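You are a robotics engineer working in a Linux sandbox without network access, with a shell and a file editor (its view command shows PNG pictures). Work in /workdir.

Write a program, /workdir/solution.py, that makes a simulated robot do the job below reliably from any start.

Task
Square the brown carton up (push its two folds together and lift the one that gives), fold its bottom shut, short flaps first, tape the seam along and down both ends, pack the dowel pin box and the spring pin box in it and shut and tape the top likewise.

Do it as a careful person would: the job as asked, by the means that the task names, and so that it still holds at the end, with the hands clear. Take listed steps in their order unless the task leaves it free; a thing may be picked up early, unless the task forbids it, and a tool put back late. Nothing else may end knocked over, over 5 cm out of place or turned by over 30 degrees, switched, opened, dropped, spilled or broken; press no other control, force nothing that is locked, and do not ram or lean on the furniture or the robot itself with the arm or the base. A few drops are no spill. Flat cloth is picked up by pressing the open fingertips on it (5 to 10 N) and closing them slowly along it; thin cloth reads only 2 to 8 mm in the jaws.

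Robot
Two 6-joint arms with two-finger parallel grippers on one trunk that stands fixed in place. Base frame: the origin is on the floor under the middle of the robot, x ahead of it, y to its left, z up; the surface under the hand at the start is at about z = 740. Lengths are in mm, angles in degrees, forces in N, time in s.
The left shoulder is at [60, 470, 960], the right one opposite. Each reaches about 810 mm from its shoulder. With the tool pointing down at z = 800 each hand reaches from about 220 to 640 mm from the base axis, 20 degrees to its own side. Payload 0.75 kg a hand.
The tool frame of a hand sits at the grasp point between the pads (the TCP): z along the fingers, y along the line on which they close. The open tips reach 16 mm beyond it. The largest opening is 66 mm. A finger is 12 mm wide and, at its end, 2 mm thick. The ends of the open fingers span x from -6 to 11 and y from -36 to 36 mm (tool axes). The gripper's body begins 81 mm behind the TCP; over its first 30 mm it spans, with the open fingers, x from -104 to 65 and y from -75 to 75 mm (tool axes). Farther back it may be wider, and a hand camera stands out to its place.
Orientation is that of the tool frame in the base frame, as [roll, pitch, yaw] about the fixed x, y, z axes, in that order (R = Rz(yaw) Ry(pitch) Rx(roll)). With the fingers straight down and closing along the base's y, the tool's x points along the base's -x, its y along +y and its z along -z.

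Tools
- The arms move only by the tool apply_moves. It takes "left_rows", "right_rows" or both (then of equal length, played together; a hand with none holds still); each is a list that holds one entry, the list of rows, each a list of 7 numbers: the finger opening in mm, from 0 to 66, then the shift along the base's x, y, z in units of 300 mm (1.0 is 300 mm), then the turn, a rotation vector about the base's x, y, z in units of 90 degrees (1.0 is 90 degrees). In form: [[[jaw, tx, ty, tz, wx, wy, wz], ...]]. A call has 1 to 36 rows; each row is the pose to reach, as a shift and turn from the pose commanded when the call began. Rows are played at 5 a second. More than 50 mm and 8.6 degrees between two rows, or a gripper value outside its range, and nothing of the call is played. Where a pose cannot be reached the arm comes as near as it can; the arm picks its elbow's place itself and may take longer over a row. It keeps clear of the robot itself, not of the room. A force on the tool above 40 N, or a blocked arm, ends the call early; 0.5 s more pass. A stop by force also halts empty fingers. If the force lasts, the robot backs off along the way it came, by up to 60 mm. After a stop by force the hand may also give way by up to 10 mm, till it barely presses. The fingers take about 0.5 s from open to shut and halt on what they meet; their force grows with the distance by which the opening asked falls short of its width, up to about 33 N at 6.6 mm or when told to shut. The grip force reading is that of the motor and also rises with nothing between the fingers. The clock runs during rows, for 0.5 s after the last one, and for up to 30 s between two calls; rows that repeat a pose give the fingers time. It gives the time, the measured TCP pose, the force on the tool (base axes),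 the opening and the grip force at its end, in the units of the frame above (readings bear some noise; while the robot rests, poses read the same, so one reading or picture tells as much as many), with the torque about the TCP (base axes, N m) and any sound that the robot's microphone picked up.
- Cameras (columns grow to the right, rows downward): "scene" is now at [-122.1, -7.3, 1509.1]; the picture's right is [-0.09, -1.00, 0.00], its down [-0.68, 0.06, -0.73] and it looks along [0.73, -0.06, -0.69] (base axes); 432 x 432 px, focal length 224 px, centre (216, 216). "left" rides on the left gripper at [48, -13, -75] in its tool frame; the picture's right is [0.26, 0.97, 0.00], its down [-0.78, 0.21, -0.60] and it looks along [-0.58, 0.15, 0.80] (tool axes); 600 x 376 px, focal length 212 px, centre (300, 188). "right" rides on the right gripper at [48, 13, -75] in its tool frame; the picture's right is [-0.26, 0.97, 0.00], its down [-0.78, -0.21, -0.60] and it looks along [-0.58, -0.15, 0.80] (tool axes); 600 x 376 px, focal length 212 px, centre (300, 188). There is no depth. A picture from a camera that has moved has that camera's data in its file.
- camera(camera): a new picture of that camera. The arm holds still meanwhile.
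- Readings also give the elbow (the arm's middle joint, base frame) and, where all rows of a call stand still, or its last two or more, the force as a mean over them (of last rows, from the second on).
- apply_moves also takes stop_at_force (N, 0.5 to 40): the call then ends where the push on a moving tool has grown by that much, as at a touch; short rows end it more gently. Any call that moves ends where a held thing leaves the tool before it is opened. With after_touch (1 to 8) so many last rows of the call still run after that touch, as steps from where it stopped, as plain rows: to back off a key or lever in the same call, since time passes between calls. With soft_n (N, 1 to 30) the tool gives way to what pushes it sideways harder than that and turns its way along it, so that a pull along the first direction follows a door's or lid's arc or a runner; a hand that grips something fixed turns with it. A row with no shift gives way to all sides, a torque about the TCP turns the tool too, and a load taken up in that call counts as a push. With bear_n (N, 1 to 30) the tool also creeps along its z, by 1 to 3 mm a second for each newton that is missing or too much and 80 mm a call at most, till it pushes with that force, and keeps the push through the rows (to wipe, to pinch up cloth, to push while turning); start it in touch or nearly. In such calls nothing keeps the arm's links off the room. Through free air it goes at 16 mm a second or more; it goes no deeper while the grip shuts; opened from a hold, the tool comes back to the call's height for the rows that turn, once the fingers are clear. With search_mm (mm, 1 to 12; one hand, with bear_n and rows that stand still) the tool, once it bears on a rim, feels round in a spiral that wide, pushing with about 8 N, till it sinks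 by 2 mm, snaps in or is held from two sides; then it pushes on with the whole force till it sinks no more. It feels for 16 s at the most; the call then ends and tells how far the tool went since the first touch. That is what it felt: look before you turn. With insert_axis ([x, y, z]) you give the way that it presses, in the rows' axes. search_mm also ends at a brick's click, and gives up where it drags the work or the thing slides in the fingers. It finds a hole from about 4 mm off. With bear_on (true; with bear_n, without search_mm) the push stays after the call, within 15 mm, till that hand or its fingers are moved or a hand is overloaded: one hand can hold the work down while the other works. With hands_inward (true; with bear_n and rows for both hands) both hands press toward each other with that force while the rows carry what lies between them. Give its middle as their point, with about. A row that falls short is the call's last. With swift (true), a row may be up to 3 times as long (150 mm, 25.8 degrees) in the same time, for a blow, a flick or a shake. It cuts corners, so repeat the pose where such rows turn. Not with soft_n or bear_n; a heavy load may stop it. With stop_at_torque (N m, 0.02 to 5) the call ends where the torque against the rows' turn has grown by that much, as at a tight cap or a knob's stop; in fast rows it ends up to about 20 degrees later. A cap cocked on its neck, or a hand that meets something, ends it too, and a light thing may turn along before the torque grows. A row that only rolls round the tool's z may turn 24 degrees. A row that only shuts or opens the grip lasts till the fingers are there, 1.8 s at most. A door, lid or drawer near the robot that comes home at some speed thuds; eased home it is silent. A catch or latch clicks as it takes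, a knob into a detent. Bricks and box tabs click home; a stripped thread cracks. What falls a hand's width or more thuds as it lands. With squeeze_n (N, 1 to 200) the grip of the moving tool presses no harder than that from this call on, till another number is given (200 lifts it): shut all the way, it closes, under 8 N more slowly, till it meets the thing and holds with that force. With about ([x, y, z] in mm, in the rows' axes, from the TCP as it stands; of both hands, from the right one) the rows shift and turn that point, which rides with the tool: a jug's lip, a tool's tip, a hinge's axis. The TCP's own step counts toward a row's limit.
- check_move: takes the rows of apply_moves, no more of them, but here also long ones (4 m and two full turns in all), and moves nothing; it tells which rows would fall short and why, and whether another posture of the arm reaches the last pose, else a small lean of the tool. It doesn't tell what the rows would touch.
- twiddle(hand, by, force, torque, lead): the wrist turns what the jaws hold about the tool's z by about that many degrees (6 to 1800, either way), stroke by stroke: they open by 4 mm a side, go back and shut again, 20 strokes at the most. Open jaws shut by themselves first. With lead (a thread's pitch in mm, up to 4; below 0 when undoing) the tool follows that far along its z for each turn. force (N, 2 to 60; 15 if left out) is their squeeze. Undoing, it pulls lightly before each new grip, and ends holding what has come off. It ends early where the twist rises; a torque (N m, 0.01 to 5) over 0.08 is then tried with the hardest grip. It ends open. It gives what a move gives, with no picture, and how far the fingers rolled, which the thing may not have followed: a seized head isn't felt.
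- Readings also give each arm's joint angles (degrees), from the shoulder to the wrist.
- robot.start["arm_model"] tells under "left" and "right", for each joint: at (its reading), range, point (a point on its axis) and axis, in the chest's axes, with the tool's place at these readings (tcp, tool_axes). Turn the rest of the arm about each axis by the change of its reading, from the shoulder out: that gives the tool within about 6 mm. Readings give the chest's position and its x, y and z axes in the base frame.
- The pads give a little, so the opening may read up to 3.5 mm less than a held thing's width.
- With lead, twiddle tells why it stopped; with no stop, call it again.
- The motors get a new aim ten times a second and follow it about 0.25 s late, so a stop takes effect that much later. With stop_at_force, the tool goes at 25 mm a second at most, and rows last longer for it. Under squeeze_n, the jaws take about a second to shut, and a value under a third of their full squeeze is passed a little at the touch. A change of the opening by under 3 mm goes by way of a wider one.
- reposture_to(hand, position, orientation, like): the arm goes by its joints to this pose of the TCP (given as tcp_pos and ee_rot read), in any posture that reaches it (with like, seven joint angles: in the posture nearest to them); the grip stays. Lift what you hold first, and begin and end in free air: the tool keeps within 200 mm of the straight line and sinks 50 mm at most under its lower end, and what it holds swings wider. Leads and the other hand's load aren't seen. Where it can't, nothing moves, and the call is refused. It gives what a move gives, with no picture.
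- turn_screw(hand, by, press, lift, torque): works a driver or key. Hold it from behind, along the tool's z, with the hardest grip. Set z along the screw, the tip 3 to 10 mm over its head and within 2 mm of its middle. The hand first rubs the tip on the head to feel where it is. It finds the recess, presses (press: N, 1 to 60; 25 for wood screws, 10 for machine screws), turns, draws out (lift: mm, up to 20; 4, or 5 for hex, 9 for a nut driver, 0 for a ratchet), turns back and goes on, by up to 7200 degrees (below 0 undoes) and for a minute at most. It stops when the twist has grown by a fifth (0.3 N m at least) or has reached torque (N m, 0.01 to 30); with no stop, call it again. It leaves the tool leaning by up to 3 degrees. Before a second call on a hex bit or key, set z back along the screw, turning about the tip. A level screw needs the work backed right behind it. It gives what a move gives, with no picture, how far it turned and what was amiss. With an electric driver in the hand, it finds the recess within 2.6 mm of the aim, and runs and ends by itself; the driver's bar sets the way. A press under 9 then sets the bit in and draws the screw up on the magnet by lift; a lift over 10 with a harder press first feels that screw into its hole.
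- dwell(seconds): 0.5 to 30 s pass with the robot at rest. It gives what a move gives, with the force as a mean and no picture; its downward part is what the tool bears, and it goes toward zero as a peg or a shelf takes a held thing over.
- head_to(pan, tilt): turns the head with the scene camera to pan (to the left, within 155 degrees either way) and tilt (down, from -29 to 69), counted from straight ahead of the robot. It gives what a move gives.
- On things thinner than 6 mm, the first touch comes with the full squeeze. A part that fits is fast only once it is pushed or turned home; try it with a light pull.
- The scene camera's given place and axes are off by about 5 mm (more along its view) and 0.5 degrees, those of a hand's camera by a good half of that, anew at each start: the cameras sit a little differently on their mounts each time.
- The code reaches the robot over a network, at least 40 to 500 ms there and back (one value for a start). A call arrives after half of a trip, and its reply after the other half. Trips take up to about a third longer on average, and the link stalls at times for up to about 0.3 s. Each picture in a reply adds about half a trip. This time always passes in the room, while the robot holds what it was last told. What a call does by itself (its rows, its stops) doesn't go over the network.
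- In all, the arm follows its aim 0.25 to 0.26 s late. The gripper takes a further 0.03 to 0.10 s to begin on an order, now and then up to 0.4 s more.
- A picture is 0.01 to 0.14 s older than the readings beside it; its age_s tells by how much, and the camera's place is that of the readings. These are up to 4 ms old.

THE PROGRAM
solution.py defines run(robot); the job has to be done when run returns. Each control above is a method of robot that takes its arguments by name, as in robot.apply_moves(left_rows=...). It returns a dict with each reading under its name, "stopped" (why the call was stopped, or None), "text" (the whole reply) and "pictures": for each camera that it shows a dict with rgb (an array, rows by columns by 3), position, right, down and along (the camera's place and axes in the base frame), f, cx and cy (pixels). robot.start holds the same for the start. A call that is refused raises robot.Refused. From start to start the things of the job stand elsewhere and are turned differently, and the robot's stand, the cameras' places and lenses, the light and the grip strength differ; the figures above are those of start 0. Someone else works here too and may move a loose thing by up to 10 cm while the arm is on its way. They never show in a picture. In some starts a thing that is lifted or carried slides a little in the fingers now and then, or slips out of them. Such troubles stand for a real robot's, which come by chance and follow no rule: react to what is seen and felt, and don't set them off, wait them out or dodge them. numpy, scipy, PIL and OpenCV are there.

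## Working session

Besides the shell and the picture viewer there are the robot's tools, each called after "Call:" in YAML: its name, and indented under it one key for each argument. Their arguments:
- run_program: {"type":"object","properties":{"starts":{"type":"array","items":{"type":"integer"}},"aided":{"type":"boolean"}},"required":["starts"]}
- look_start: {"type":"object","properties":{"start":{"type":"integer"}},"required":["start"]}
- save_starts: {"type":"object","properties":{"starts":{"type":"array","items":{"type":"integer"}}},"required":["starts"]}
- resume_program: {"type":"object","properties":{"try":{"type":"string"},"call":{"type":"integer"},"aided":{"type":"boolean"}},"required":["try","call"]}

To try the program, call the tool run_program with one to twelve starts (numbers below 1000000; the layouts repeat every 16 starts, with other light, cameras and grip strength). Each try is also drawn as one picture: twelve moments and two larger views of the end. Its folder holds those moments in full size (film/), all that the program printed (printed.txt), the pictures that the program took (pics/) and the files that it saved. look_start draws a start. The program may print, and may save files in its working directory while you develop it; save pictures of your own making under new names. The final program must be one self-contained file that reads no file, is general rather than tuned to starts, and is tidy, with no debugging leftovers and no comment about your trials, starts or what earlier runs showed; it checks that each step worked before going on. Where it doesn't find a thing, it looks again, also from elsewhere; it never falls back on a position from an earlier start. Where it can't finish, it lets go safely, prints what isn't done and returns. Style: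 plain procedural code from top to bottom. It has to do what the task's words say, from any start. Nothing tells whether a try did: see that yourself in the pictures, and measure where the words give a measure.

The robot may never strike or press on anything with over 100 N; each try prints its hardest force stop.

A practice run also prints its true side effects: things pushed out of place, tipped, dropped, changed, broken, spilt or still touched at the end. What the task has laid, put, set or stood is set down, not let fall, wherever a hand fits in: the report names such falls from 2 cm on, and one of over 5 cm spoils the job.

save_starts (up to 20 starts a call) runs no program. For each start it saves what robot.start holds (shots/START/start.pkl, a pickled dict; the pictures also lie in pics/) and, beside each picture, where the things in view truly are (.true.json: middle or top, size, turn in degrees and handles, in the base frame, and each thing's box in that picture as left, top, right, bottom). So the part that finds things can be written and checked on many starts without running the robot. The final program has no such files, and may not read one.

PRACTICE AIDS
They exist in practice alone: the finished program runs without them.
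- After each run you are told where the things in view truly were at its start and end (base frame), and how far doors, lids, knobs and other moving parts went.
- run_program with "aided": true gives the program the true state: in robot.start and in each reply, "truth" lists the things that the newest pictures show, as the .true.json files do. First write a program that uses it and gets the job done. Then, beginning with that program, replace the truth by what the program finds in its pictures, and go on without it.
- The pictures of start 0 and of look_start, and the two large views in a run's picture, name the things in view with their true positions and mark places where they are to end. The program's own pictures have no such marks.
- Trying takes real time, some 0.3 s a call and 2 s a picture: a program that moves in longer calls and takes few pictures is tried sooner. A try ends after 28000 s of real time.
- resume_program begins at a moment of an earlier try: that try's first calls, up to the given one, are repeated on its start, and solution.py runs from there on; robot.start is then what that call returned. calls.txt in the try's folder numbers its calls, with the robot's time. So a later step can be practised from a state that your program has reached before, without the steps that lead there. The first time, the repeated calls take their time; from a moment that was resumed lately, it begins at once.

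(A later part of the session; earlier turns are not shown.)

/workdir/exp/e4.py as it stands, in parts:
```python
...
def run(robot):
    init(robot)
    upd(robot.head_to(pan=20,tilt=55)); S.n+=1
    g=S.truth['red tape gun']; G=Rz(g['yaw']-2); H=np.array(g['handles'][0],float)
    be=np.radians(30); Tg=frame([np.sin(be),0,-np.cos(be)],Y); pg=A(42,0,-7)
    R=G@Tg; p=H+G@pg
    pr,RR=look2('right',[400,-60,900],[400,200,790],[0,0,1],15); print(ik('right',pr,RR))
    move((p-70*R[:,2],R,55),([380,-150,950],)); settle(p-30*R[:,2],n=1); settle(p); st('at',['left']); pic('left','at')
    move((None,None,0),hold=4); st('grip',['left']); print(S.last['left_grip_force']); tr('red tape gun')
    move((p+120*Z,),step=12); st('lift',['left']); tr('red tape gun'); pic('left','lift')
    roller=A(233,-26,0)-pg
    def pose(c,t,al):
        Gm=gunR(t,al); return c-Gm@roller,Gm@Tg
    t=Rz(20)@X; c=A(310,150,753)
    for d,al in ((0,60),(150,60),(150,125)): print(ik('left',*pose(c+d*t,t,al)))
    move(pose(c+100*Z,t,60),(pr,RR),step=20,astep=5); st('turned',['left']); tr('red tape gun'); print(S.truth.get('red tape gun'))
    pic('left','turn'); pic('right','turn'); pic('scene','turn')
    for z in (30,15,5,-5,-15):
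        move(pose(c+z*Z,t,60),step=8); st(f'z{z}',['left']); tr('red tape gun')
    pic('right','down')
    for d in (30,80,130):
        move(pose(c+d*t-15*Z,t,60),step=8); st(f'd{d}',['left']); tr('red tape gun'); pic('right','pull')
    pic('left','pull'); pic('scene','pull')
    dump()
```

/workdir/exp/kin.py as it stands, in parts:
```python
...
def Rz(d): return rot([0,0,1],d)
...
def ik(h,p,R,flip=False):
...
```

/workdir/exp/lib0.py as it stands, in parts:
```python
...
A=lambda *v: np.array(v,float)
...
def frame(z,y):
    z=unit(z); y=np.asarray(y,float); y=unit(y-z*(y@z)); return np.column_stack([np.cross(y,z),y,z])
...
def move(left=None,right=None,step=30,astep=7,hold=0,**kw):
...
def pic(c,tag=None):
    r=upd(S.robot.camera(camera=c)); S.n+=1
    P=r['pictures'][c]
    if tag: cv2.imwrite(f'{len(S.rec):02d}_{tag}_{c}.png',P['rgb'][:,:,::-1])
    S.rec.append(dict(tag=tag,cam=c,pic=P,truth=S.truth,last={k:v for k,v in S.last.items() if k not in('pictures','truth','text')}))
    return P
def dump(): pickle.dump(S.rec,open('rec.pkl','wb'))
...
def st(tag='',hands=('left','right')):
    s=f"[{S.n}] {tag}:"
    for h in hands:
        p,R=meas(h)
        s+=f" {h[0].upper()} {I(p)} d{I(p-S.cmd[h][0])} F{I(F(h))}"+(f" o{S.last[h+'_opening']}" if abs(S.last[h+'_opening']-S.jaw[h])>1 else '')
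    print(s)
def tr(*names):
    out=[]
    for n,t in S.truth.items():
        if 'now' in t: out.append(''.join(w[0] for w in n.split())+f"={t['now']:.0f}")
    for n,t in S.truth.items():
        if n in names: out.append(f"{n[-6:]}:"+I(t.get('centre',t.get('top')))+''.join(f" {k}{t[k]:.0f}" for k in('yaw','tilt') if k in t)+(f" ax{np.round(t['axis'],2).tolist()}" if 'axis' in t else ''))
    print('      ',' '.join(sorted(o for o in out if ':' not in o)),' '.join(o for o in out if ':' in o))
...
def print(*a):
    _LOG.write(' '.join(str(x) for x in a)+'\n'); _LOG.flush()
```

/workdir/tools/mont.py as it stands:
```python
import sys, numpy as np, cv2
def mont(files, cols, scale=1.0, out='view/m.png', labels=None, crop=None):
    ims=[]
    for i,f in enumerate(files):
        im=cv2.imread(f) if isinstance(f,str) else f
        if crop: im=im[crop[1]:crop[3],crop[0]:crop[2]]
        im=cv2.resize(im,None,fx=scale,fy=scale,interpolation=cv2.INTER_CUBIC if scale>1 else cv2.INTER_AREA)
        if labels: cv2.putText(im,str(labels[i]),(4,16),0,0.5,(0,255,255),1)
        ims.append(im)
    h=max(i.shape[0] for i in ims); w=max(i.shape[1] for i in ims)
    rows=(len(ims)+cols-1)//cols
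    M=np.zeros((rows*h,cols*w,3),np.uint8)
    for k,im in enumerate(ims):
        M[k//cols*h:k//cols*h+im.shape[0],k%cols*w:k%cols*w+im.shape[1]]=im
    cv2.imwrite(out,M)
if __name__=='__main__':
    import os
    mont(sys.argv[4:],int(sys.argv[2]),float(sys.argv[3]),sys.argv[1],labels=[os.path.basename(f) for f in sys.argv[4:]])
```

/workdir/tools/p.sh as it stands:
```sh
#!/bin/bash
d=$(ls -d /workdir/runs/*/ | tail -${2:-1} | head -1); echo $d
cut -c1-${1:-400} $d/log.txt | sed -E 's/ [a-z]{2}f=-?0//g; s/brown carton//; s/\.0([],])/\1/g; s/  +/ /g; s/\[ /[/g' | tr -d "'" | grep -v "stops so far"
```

Call:
run_program:
  starts: [0]
  aided: true

```text
start 0: the program ran to its end; ended at 37 s after 28 calls; force stops 0; side effects: tape gun is still touched; picture: runs/012_start0/film.png
truly, at the start (base frame, mm): dowel pin box middle [597.0, 88.0, 757.0], turned 96.0 degrees; brown carton inside top [357.0, -32.0, 813.0], turned -101.0 degrees; spring pin box middle [580.0, -133.0, 757.0], turned 153.0 degrees; brown carton back wall middle [374.0, -177.0, 751.0], turned to 178.0 degrees (shut 90.0, open 0.0); brown carton back top flap middle [459.0, -194.0, 751.0], turned to 0.0 degrees (shut 90.0, open 0.0); brown carton back bottom flap middle [289.0, -161.0, 751.0], turned to 0.0 degrees (shut 90.0, open 0.0); red tape gun middle [415.0, 239.0, 769.0], turned 2.0 degrees; brown carton left bottom flap middle [326.0, 5.0, 748.0], turned to 0.0 degrees (shut 90.0, open 0.0); brown carton left wall middle [407.0, -10.0, 748.0], turned to 2.0 degrees (shut 90.0, open 0.0); brown carton front bottom flap middle [316.0, -24.0, 742.0], turned to 0.0 degrees (shut 90.0, open 0.0); brown carton front top flap middle [486.0, -56.0, 742.0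], turned to 0.0 degrees (shut 90.0, open 0.0); brown carton left top flap middle [487.0, -26.0, 748.0], turned to 0.0 degrees (shut 90.0, open 0.0)
truly, at the end (base frame, mm): dowel pin box middle [597.0, 88.0, 757.0], turned 96.0 degrees; brown carton inside top [357.0, -32.0, 813.0], turned -101.0 degrees; spring pin box middle [580.0, -133.0, 757.0], turned 153.0 degrees; red tape gun middle [454.0, 204.0, 893.0], turned -159.0 degrees; brown carton left wall middle [407.0, -10.0, 748.0], turned to 2.0 degrees (shut 90.0, open 0.0); brown carton left bottom flap middle [326.0, 5.0, 748.0], turned to 0.0 degrees (shut 90.0, open 0.0); brown carton front bottom flap middle [316.0, -24.0, 742.0], turned to 0.0 degrees (shut 90.0, open 0.0); brown carton left top flap middle [487.0, -26.0, 748.0], turned to 0.0 degrees (shut 90.0, open 0.0); brown carton back wall middle [374.0, -177.0, 751.0], turned to 178.0 degrees (shut 90.0, open 0.0); brown carton back bottom flap middle [289.0, -161.0, 751.0], turned to 0.0 degrees (shut 90.0, open 0.0); brown carton back top flap middle [459.0, -194.0, 751.0], turned to 0.0 degrees (shut 90.0, open 0.0); carton leaflet middle [843.0, 77.0, 873.0], turned -79.0 degrees
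truly, parts that move: brown carton back wall turns from 90 (shut) to 0 (open) degrees: 178 at the start, 178 to 178 on the way, 178 at the end; brown carton back top flap turns from 90 (shut) to 0 (open) degrees: 0 at the start, 0 to 0 on the way, 0 at the end; brown carton back bottom flap turns from 90 (shut) to 0 (open) degrees: 0 at the start, 0 to 0 on the way, 0 at the end; brown carton left bottom flap turns from 90 (shut) to 0 (open) degrees: 0 at the start, 0 to 0 on the way, 0 at the end; brown carton left wall turns from 90 (shut) to 0 (open) degrees: 2 at the start, 2 to 2 on the way, 2 at the end; brown carton front bottom flap turns from 90 (shut) to 0 (open) degrees: 0 at the start, 0 to 0 on the way, 0 at the end; brown carton front top flap turns from 90 (shut) to 0 (open) degrees: 0 at the start, 0 to 0 on the way, 0 at the end; brown carton left top flap turns from 90 (shut) to 0 (open) degrees: 0 at the start, 0 to 0 on the way, 0 at the end
```

```bash
cd /workdir; tools/p.sh | sed 's/^.*lw=2//; s/ rw=2//'; d=$(ls -d runs/*/|tail -1); python3 tools/mont.py view/a.png 3 0.8 $d/0[1-9]*.png
```

```text
/workdir/runs/012_start0/
[46.3 36.7 81.4 52.4 38.1 -94.4]
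[6] at: L (365,219,762) d(-2,4,5) F(-5,5,7)
[8] grip: L (365,219,762) d(-2,3,5) F(-4,2,5) o21.8
32.0
 pe gun:(415,238,769) yaw3 tilt0
[9] lift: L (358,226,868) d(-6,6,-14) F(0,1,-14) o21.7
 pe gun:(412,240,871) yaw2 tilt6
[21.5 13.4 123.8 89.2 54.5 82.7]
[8.9 31.1 92.9 74.3 65.9 96. ]
[48.4 9.1 145.2 175.3 40.2 -36.7]
[11] turned: L (382,169,1019) d(1,0,-13) F(12,-5,-5) o21.7
 pe gun:(342,162,979) yaw-153 tilt93
{name: red tape gun, centre: [342, 162, 979], size: [307, 125, 58], yaw: -153, tilt: 93, foot_top_z: [813, 1144], handles: [[398, 189, 1051]]}
[15] z30: L (380,169,964) d(-1,1,2) F(2,1,1) o21.7
 pe gun:(342,163,920) yaw-151 tilt93
[16] z15: L (379,169,950) d(-2,1,4) F(2,1,2) o21.7
 pe gun:(341,163,907) yaw-151 tilt93
[17] z5: L (380,168,944) d(-1,0,8) F(2,0,4) o21.7
 pe gun:(342,162,900) yaw-151 tilt93
[18] z-5: L (384,166,942) d(3,-2,16) F(4,-2,12) o21.7
 pe gun:(345,160,900) yaw-152 tilt92
[19] z-15: L (385,166,934) d(4,-2,18) F(5,-2,14) o22.0
 pe gun:(343,160,896) yaw-156 tilt90
[21] d30: L (406,176,928) d(-3,-2,11) F(-10,1,8) o22.5
 pe gun:(362,170,893) yaw-156 tilt90
[23] d80: L (454,194,926) d(-2,-2,9) F(-11,-1,8) o22.8
 pe gun:(409,188,893) yaw-157 tilt88
[25] d130: L (500,209,924) d(-3,-4,7) F(-11,0,7) o23.1
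 pe gun:(454,204,893) yaw-159 tilt87
```

View /workdir/view/a.png

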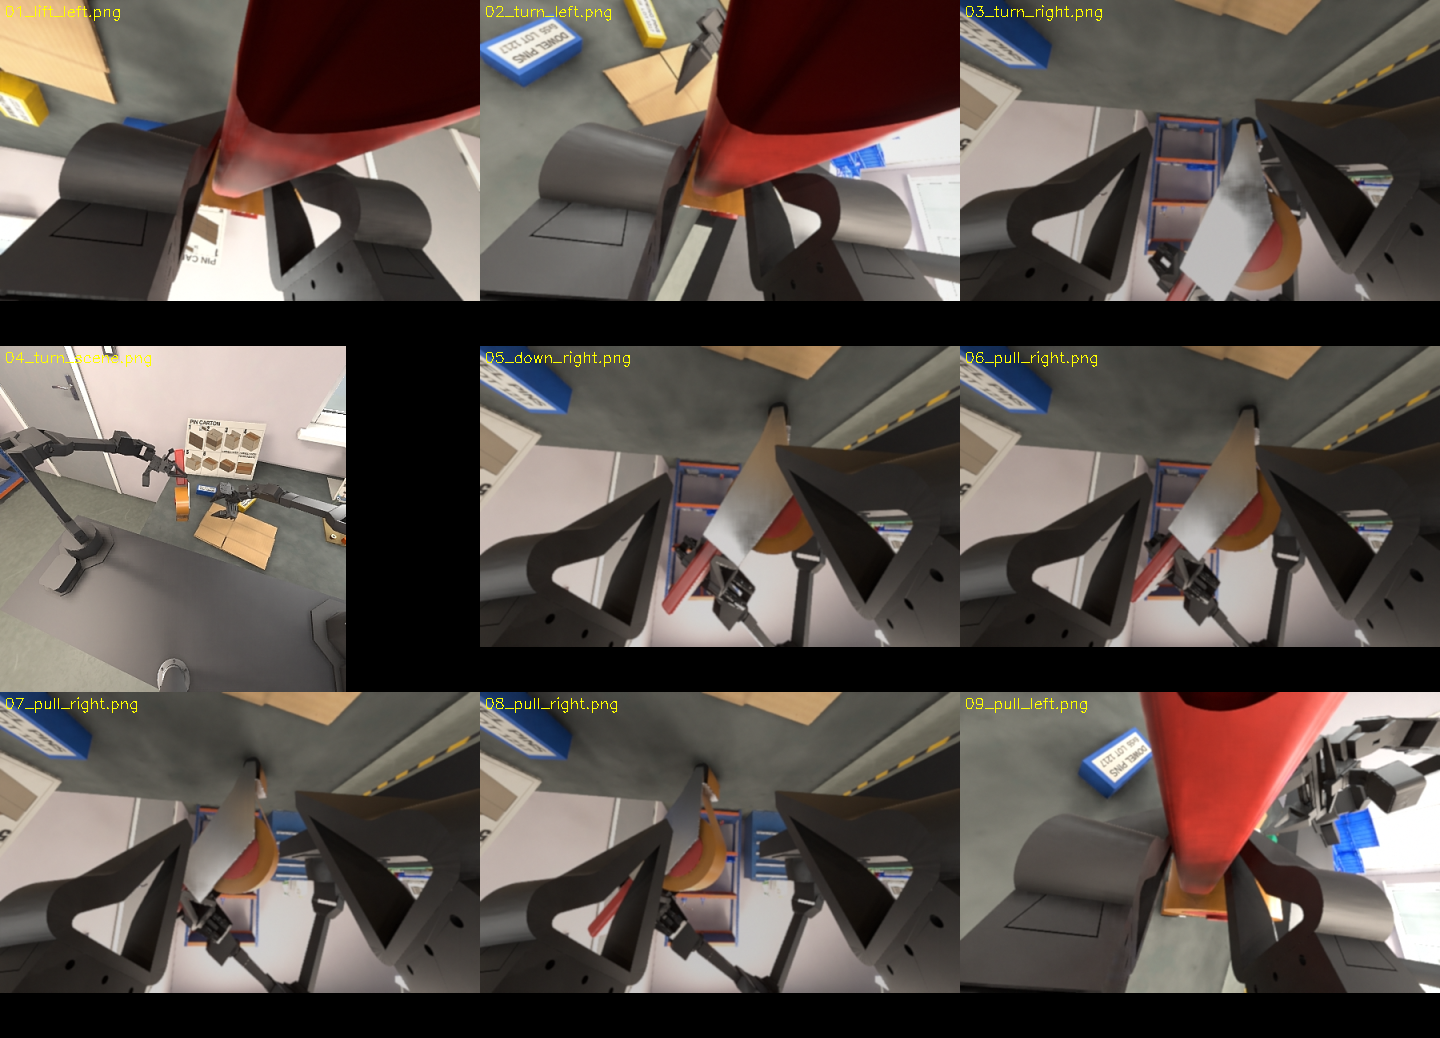

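```bash
cd /workdir; python3 - <<'E'
s=open('exp/e4.py').read()
i=s.index("    t=Rz(20)@X")
s=s[:i]+'''    t=Rz(20)@X; c=A(320,-30,753)
    RR=frame([0,0.35,-1],X); pr=A(400,-150,762)
    if RR[1,0]>0: RR=frame([0,0.35,-1],-X)
    print(ik('right',pr,RR))
    move(pose(c+100*Z+100*Y,t,70),(pr+80*Z,RR),step=20,astep=5)
    move(pose(c+60*Z,t,70),(pr,RR),step=15); st('turned'); tr('red tape gun')
    for z in (25,15,5,0,-5):
        move(pose(c+z*Z,t,70),step=8); st(f'z{z}',['left']); tr('red tape gun')
    pic('right','down')
    for d in (30,80,130):
        move(pose(c+d*t-5*Z,t,70),step=8); st(f'd{d}',['left']); tr('red tape gun'); pic('right','pull')
    pic('scene','pull')
    move(pose(c+d*t+40*Z,t,70),step=8); st(f'up',['left']); tr('red tape gun'); pic('right','up')
    dump()
'''
s=s.replace("; pic('left','at')","").replace("; pic('left','lift')","")
open('exp/e4.py','w').write(s)
E
cat exp/lib0.py exp/kin.py exp/e4.py > solution.py
```

```text
(no output)
```

Call:
run_program:
  starts: [0]
  aided: true

```text
start 0: the program ran to its end; ended at 37 s after 24 calls; force stops 0; side effects: pin carton back is still touched; tape gun is still touched; picture: runs/013_start0/film.png
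truly, at the start (base frame, mm): dowel pin box middle [597.0, 88.0, 757.0], turned 96.0 degrees; brown carton inside top [357.0, -32.0, 813.0], turned -101.0 degrees; spring pin box middle [580.0, -133.0, 757.0], turned 153.0 degrees; brown carton back wall middle [374.0, -177.0, 751.0], turned to 178.0 degrees (shut 90.0, open 0.0); brown carton back top flap middle [459.0, -194.0, 751.0], turned to 0.0 degrees (shut 90.0, open 0.0); brown carton back bottom flap middle [289.0, -161.0, 751.0], turned to 0.0 degrees (shut 90.0, open 0.0); red tape gun middle [415.0, 239.0, 769.0], turned 2.0 degrees; brown carton left bottom flap middle [326.0, 5.0, 748.0], turned to 0.0 degrees (shut 90.0, open 0.0); brown carton left wall middle [407.0, -10.0, 748.0], turned to 2.0 degrees (shut 90.0, open 0.0); brown carton front bottom flap middle [316.0, -24.0, 742.0], turned to 0.0 degrees (shut 90.0, open 0.0); brown carton front top flap middle [486.0, -56.0, 742.0], turned to 0.0 degrees (shut 90.0, open 0.0); brown carton left top flap middle [487.0, -26.0, 748.0], turned to 0.0 degrees (shut 90.0, open 0.0)
truly, at the end (base frame, mm): dowel pin box middle [597.0, 88.0, 757.0], turned 96.0 degrees; brown carton inside top [358.0, -30.0, 814.0], turned -101.0 degrees; spring pin box middle [580.0, -133.0, 757.0], turned 153.0 degrees; brown carton back wall middle [375.0, -176.0, 750.0], turned to 178.0 degrees (shut 90.0, open 0.0); brown carton back top flap middle [460.0, -192.0, 750.0], turned to 0.0 degrees (shut 90.0, open 0.0); red tape gun middle [445.0, 20.0, 910.0], turned -156.0 degrees; brown carton back bottom flap middle [291.0, -160.0, 750.0], turned to 0.0 degrees (shut 90.0, open 0.0); brown carton front top flap middle [487.0, -55.0, 742.0], turned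 to 0.1 degrees (shut 90.0, open 0.0); brown carton left wall middle [408.0, -9.0, 748.0], turned to 2.0 degrees (shut 90.0, open 0.0); brown carton front bottom flap middle [317.0, -22.0, 742.0], turned to 0.1 degrees (shut 90.0, open 0.0); brown carton left top flap middle [489.0, -25.0, 748.0], turned to 0.0 degrees (shut 90.0, open 0.0); brown carton left bottom flap middle [327.0, 7.0, 748.0], turned to 0.2 degrees (shut 90.0, open 0.0); carton leaflet middle [843.0, 77.0, 873.0], turned -79.0 degrees; bronze bush middle [502.0, -536.0, 757.0], turned 90.0 degrees
truly, parts that move: brown carton back wall turns from 90 (shut) to 0 (open) degrees: 178 at the start, 178 to 178 on the way, 178 at the end; brown carton back top flap turns from 90 (shut) to 0 (open) degrees: 0 at the start, 0 to 0 on the way, 0 at the end; brown carton back bottom flap turns from 90 (shut) to 0 (open) degrees: 0 at the start, 0 to 0 on the way, 0 at the end; brown carton left bottom flap turns from 90 (shut) to 0 (open) degrees: 0 at the start, 0 to 0.4 on the way, 0.2 at the end; brown carton left wall turns from 90 (shut) to 0 (open) degrees: 2 at the start, 2 to 2 on the way, 2 at the end; brown carton front bottom flap turns from 90 (shut) to 0 (open) degrees: 0 at the start, 0 to 0.1 on the way, 0.1 at the end; brown carton front top flap turns from 90 (shut) to 0 (open) degrees: 0 at the start, 0 to 0.1 on the way, 0.1 at the end; brown carton left top flap turns from 90 (shut) to 0 (open) degrees: 0 at the start, 0 to 0 on the way, 0 at the end
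```

```bash
cd /workdir; tools/p.sh | sed 's/^.*lw=2//; s/ rw=2//' | tail -22; d=$(ls -d runs/*/|tail -1); python3 tools/mont.py view/a.png 3 0.8 $d/0[0-9]*.png
```

```text
 pe gun:(411,238,872) yaw1 tilt6
[36.8 35. 102.4 28.2 34.1 -75.6]
[9] turned: L (357,-17,992) d(-4,5,-9) F(-7,10,-3) o21.6 R (400,-150,773) d(0,0,11) F(1,-1,13)
 pe gun:(325,-21,945) yaw-150 tilt93
[10] z25: L (359,-22,966) d(-2,1,0) F(2,-2,1) o21.6
 pe gun:(328,-25,917) yaw-149 tilt93
[11] z15: L (360,-23,963) d(-1,0,6) F(1,-1,5) o21.6
 pe gun:(329,-27,913) yaw-147 tilt94
[12] z5: L (361,-24,962) d(1,-2,16) F(3,-3,9) o21.6
 pe gun:(330,-28,913) yaw-149 tilt93
[13] z0: L (363,-25,962) d(2,-2,21) F(1,0,12) o21.6
 pe gun:(332,-29,913) yaw-149 tilt93
[14] z-5: L (365,-26,962) d(4,-3,25) F(3,-4,15) o21.6
 pe gun:(333,-29,913) yaw-150 tilt92
[16] d30: L (387,-14,954) d(-2,-2,18) F(-7,4,10) o22.5
 pe gun:(351,-20,911) yaw-152 tilt92
[18] d80: L (433,1,951) d(-3,-4,15) F(-10,6,9) o22.7
 pe gun:(396,-4,910) yaw-154 tilt91
[20] d130: L (480,19,950) d(-2,-3,13) F(-10,6,8) o22.7
 pe gun:(443,14,909) yaw-154 tilt91
[23] up: L (481,22,952) d(-2,1,-29) F(-2,1,-8) o22.4
 pe gun:(445,19,910) yaw-156 tilt91
```

View /workdir/view/a.png

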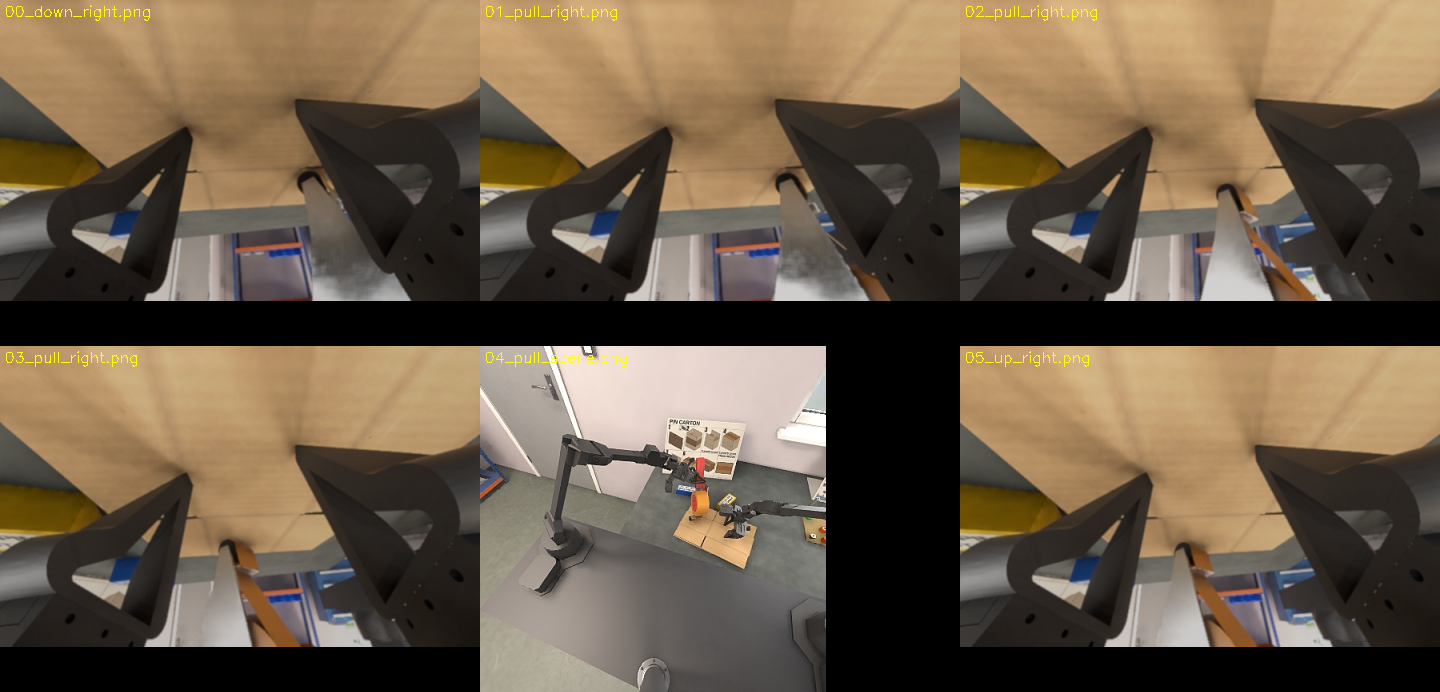

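```bash
cd /workdir; d=$(ls -d runs/*/|tail -1); python3 - $d <<'E'
import sys,cv2; sys.path.insert(0,'tools'); from mont import mont
d=sys.argv[1]
a=cv2.imread(d+'05_up_right.png')[160:330,200:470][::-1,::-1]
b=cv2.imread(d+'04_pull_scene.png')[160:290,230:360]
c=cv2.imread('runs/004_start0/pics/005_left.png')[::-1,::-1][260:376,290:470]
mont([cv2.resize(a,None,fx=2.5,fy=2.5,interpolation=cv2.INTER_CUBIC),cv2.resize(b,None,fx=3.2,fy=3.2,interpolation=cv2.INTER_CUBIC),cv2.resize(c,None,fx=3.6,fy=3.6,interpolation=cv2.INTER_CUBIC)],3,0.8,'view/a.png')
E
```

```text
(no output)
```

View /workdir/view/a.png

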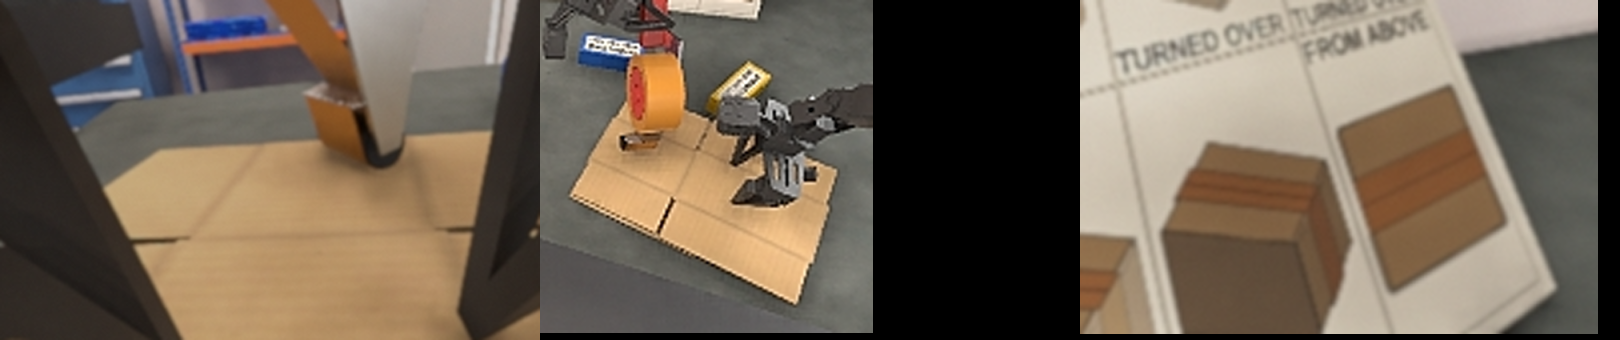

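```bash
cd /workdir && ls . exp tools runs && cat exp/lib0.py exp/kin.py
```

```text
.:
exp
pics
runs
shots
solution.py
start0
tools
view

exp:
e1.py
e2.py
e3.py
e4.py
kin.py
lib0.py

runs:
002_start1
003_start0
004_start0
005_start4
006_start0
007_start11
007_start4
007_start5
008_start0
009_start0
010_start0
011_start0
012_start0
013_start0

tools:
a1.py
a2.py
a3.py
mont.py
off.py
p.sh
import numpy as np, cv2, pickle
from scipy.spatial.transform import Rotation as Rot
np.set_printoptions(precision=1, suppress=True, linewidth=200)
A=lambda *v: np.array(v,float)
X,Y,Z=np.eye(3)
def unit(v):
    v=np.asarray(v,float); return v/np.linalg.norm(v)
def frame(z,y):
    z=unit(z); y=np.asarray(y,float); y=unit(y-z*(y@z)); return np.column_stack([np.cross(y,z),y,z])
def Rm(e): return Rot.from_euler('xyz',e,degrees=True).as_matrix()
def rot(ax,d): return Rot.from_rotvec(unit(ax)*np.radians(d)).as_matrix()
def ang(R): return np.degrees(Rot.from_matrix(R).magnitude())
DOWN=frame([0,0,-1],[0,1,0])
class S: pass
def init(robot):
    S.robot=robot; S.last=robot.start; S.truth={}; S.n=0; S.rec=[]
    if 'left_tcp_pos' not in S.last: S.last=robot.dwell(seconds=0.5)
    S.cmd={h:meas(h) for h in('left','right')}
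    S.jaw={h:min(66,max(0,S.last[h+'_opening'])) for h in('left','right')}
    upd(robot.start)
def upd(r):
    S.truth={t['name'].replace('brown carton ',''):t for t in r.get('truth',[])}
    return r
def meas(h): return np.array(S.last[h+'_tcp_pos'],float),Rm(S.last[h+'_ee_rot'])
def F(h): return np.array(S.last[h+'_force'],float)
def play(paths,**kw):
    N=max(len(P) for P in paths.values())
    paths={h:P+[P[-1]]*(N-len(P)) for h,P in paths.items()}
    for a in range(0,N,36):
        args={}
        for h,P in paths.items():
            p0,R0=S.cmd[h]
            args[h+'_rows']=[[[float(j),*((p-p0)/300).tolist(),*(Rot.from_matrix(R@R0.T).as_rotvec()/(np.pi/2)).tolist()] for p,R,j in P[a:a+36]]]
            S.cmd[h]=P[a:a+36][-1][:2]; S.jaw[h]=P[a:a+36][-1][2]
        S.last=upd(S.robot.apply_moves(**args,**kw)); S.n+=1
        odd=[f'{k}: {v}' for k,v in S.last.items() if not k.startswith(('left_','right_','left joints','right joints','chest','head','time','truth','pictures','text','stopped'))]
        if odd: print('   note',odd)
        if S.last['stopped'] or any('reach' in o for o in odd):
            print('   STOP',S.last['stopped'])
            for h in paths: S.cmd[h]=meas(h)
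            return False
    return True
def move(left=None,right=None,step=30,astep=7,hold=0,**kw):
    goals={h:(g if isinstance(g,list) else [g]) for h,g in (('left',left),('right',right)) if g is not None}
    K=max(len(g) for g in goals.values())
    cur={h:(*S.cmd[h],S.jaw[h]) for h in goals}; paths={h:[] for h in goals}
    for k in range(K):
        nxt={}
        for h,g in goals.items():
            w=list(g[min(k,len(g)-1)])+[None,None]
            nxt[h]=tuple(cur[h][i] if w[i] is None else (np.array(w[i],float) if i<2 else w[i]) for i in range(3))
        n=max(1,*[int(np.ceil(max(np.linalg.norm(nxt[h][0]-cur[h][0])/step,ang(nxt[h][1]@cur[h][1].T)/astep)-1e-6)) for h in goals])
        for h in goals:
            (p0,R0,_),(p,R,j)=cur[h],nxt[h]; rv=Rot.from_matrix(R@R0.T).as_rotvec()
            paths[h]+=[(p0+(p-p0)*i/n,Rot.from_rotvec(rv*i/n).as_matrix()@R0,j) for i in range(1,n+1)]
        cur=nxt
    for h in goals: paths[h]+=[paths[h][-1]]*hold
    return play(paths,**kw)
def pic(c,tag=None):
    r=upd(S.robot.camera(camera=c)); S.n+=1
    P=r['pictures'][c]
    if tag: cv2.imwrite(f'{len(S.rec):02d}_{tag}_{c}.png',P['rgb'][:,:,::-1])
    S.rec.append(dict(tag=tag,cam=c,pic=P,truth=S.truth,last={k:v for k,v in S.last.items() if k not in('pictures','truth','text')}))
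    return P
def dump(): pickle.dump(S.rec,open('rec.pkl','wb'))
def I(v): return '('+','.join(str(int(round(x))) for x in v)+')'
def st(tag='',hands=('left','right')):
    s=f"[{S.n}] {tag}:"
    for h in hands:
        p,R=meas(h)
        s+=f" {h[0].upper()} {I(p)} d{I(p-S.cmd[h][0])} F{I(F(h))}"+(f" o{S.last[h+'_opening']}" if abs(S.last[h+'_opening']-S.jaw[h])>1 else '')
    print(s)
def tr(*names):
    out=[]
    for n,t in S.truth.items():
        if 'now' in t: out.append(''.join(w[0] for w in n.split())+f"={t['now']:.0f}")
    for n,t in S.truth.items():
        if n in names: out.append(f"{n[-6:]}:"+I(t.get('centre',t.get('top')))+''.join(f" {k}{t[k]:.0f}" for k in('yaw','tilt') if k in t)+(f" ax{np.round(t['axis'],2).tolist()}" if 'axis' in t else ''))
    print('      ',' '.join(sorted(o for o in out if ':' not in o)),' '.join(o for o in out if ':' in o))
def lookpose(h,cam,target,down):
    s=1 if h=='left' else -1
    C=np.array([[0.26*s,0.97,0],[-0.78,0.21*s,-0.60],[-0.58,0.15*s,0.80]]).T
    U,_,V=np.linalg.svd(C); C=U@V
    W=frame(np.array(target,float)-cam,down)
    R=W@C.T
    return np.array(cam)-R@np.array([48,-13*s,-75]),R
_LOG=open('log.txt','w') if __name__!='offline' else None
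def print(*a):
    _LOG.write(' '.join(str(x) for x in a)+'\n'); _LOG.flush()
SIDE={'left':1,'right':-1}
LIM=np.array([[-175,175],[-104,70],[2,178],[-175,175],[-105,126],[-175,175]],float)
def Rx(d): return rot([1,0,0],d)
def Ry(d): return rot([0,1,0],d)
def Rz(d): return rot([0,0,1],d)
TOOL=np.array([[0,0,1],[0,1,0],[-1,0,0]],float)
def fk(h,q,full=False):
    s=SIDE[h]
    sh=np.array([60,470*s,960.])
    R1=Rz(-s*q[0])@Ry(q[1])
    el=sh+R1@[60,0,300]
    R2=R1@Ry(q[2]-90)
    wr=el+R2@[300,0,0]
    R3=R2@Rx(-s*q[3])@Ry(q[4])@Rx(-s*q[5])
    p=wr+R3@[200,0,0]
    return (p,R3@TOOL,el,wr) if full else (p,R3@TOOL)
def ik(h,p,R,flip=False):
    s=SIDE[h]
    w=np.asarray(p,float)-200*R[:,2]-[60,470*s,960]
    yaw=np.degrees(np.arctan2(w[1],w[0])); r=np.hypot(w[0],w[1]); d=np.linalg.norm(w)
    a=np.hypot(60,300)
    c1=(a*a+d*d-300**2)/(2*a*d); c2=(a*a+300**2-d*d)/(2*a*300)
    if abs(c1)>1 or abs(c2)>1: return None
    up=np.degrees(np.arctan2(r,w[2])-np.arccos(c1))
    off=np.degrees(np.arctan2(60,300))
    q1=up-off; q2=180-np.degrees(np.arccos(c2))+off
    M=(Rz(yaw)@Ry(q1+q2-90)).T@R@TOOL.T
    b=np.degrees(np.arccos(np.clip(M[0,0],-1,1)))
    A=np.degrees(np.arctan2(M[1,0],-M[2,0])); C=np.degrees(np.arctan2(M[0,1],M[0,2]))
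    if flip: b=-b; A=(A+360)%360-180; C=(C+360)%360-180
    return np.array([-s*yaw,q1,q2,-s*A,b,-s*C])
def margin(h,p,R,flip=False):
    q=ik(h,p,R,flip)
    if q is None: return -99
    m=np.minimum(q-LIM[:,0],LIM[:,1]-q); m[2]=min(m[2],q[2]-18)
    return m.min()
def look2(h,cam,target,down,up=28):
    p,R=lookpose(h,cam,target,down)
    s=SIDE[h]; right=R@unit([0.26*s,0.97,0])
    Q=rot(right,-up)
    R=Q@R
    return np.array(cam)-R@np.array([48,-13*s,-75]),R
def best(h,p,z,y):
    return max((frame(z,y),frame(z,-np.asarray(y))),key=lambda R:margin(h,p,R))
def fix(n=2,**goal):
    for _ in range(n):
        g={h:(S.cmd[h][0]+np.array(w[0])-meas(h)[0],) for h,w in goal.items()}
        move(**g,step=10)
def touch(h,d,dist,f=6,step=4):
    ok=move(**{h:(S.cmd[h][0]+unit(d)*dist,)},step=step,stop_at_force=f)
    return not ok
def settle(left=None,right=None,n=3,tol=0.8,gain=0.9):
    for _ in range(n):
        g={h:np.array(w)-meas(h)[0] for h,w in (('left',left),('right',right)) if w is not None}
        g={h:(S.cmd[h][0]+gain*e,) for h,e in g.items() if np.linalg.norm(e)>tol}
        if not g: break
        move(**g,step=5)
def floor(hands,most=40):
    z={}
    for k in range(most//3):
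        todo=[h for h in hands if h not in z]
        if not todo: break
        b={h:meas(h)[0][2] for h in todo}
        move(**{h:(S.cmd[h][0]-3*Z,) for h in todo},step=3)
        for h in todo:
            if k>0 and b[h]-meas(h)[0][2]<1.0: z[h]=meas(h)[0][2]
    return z
```

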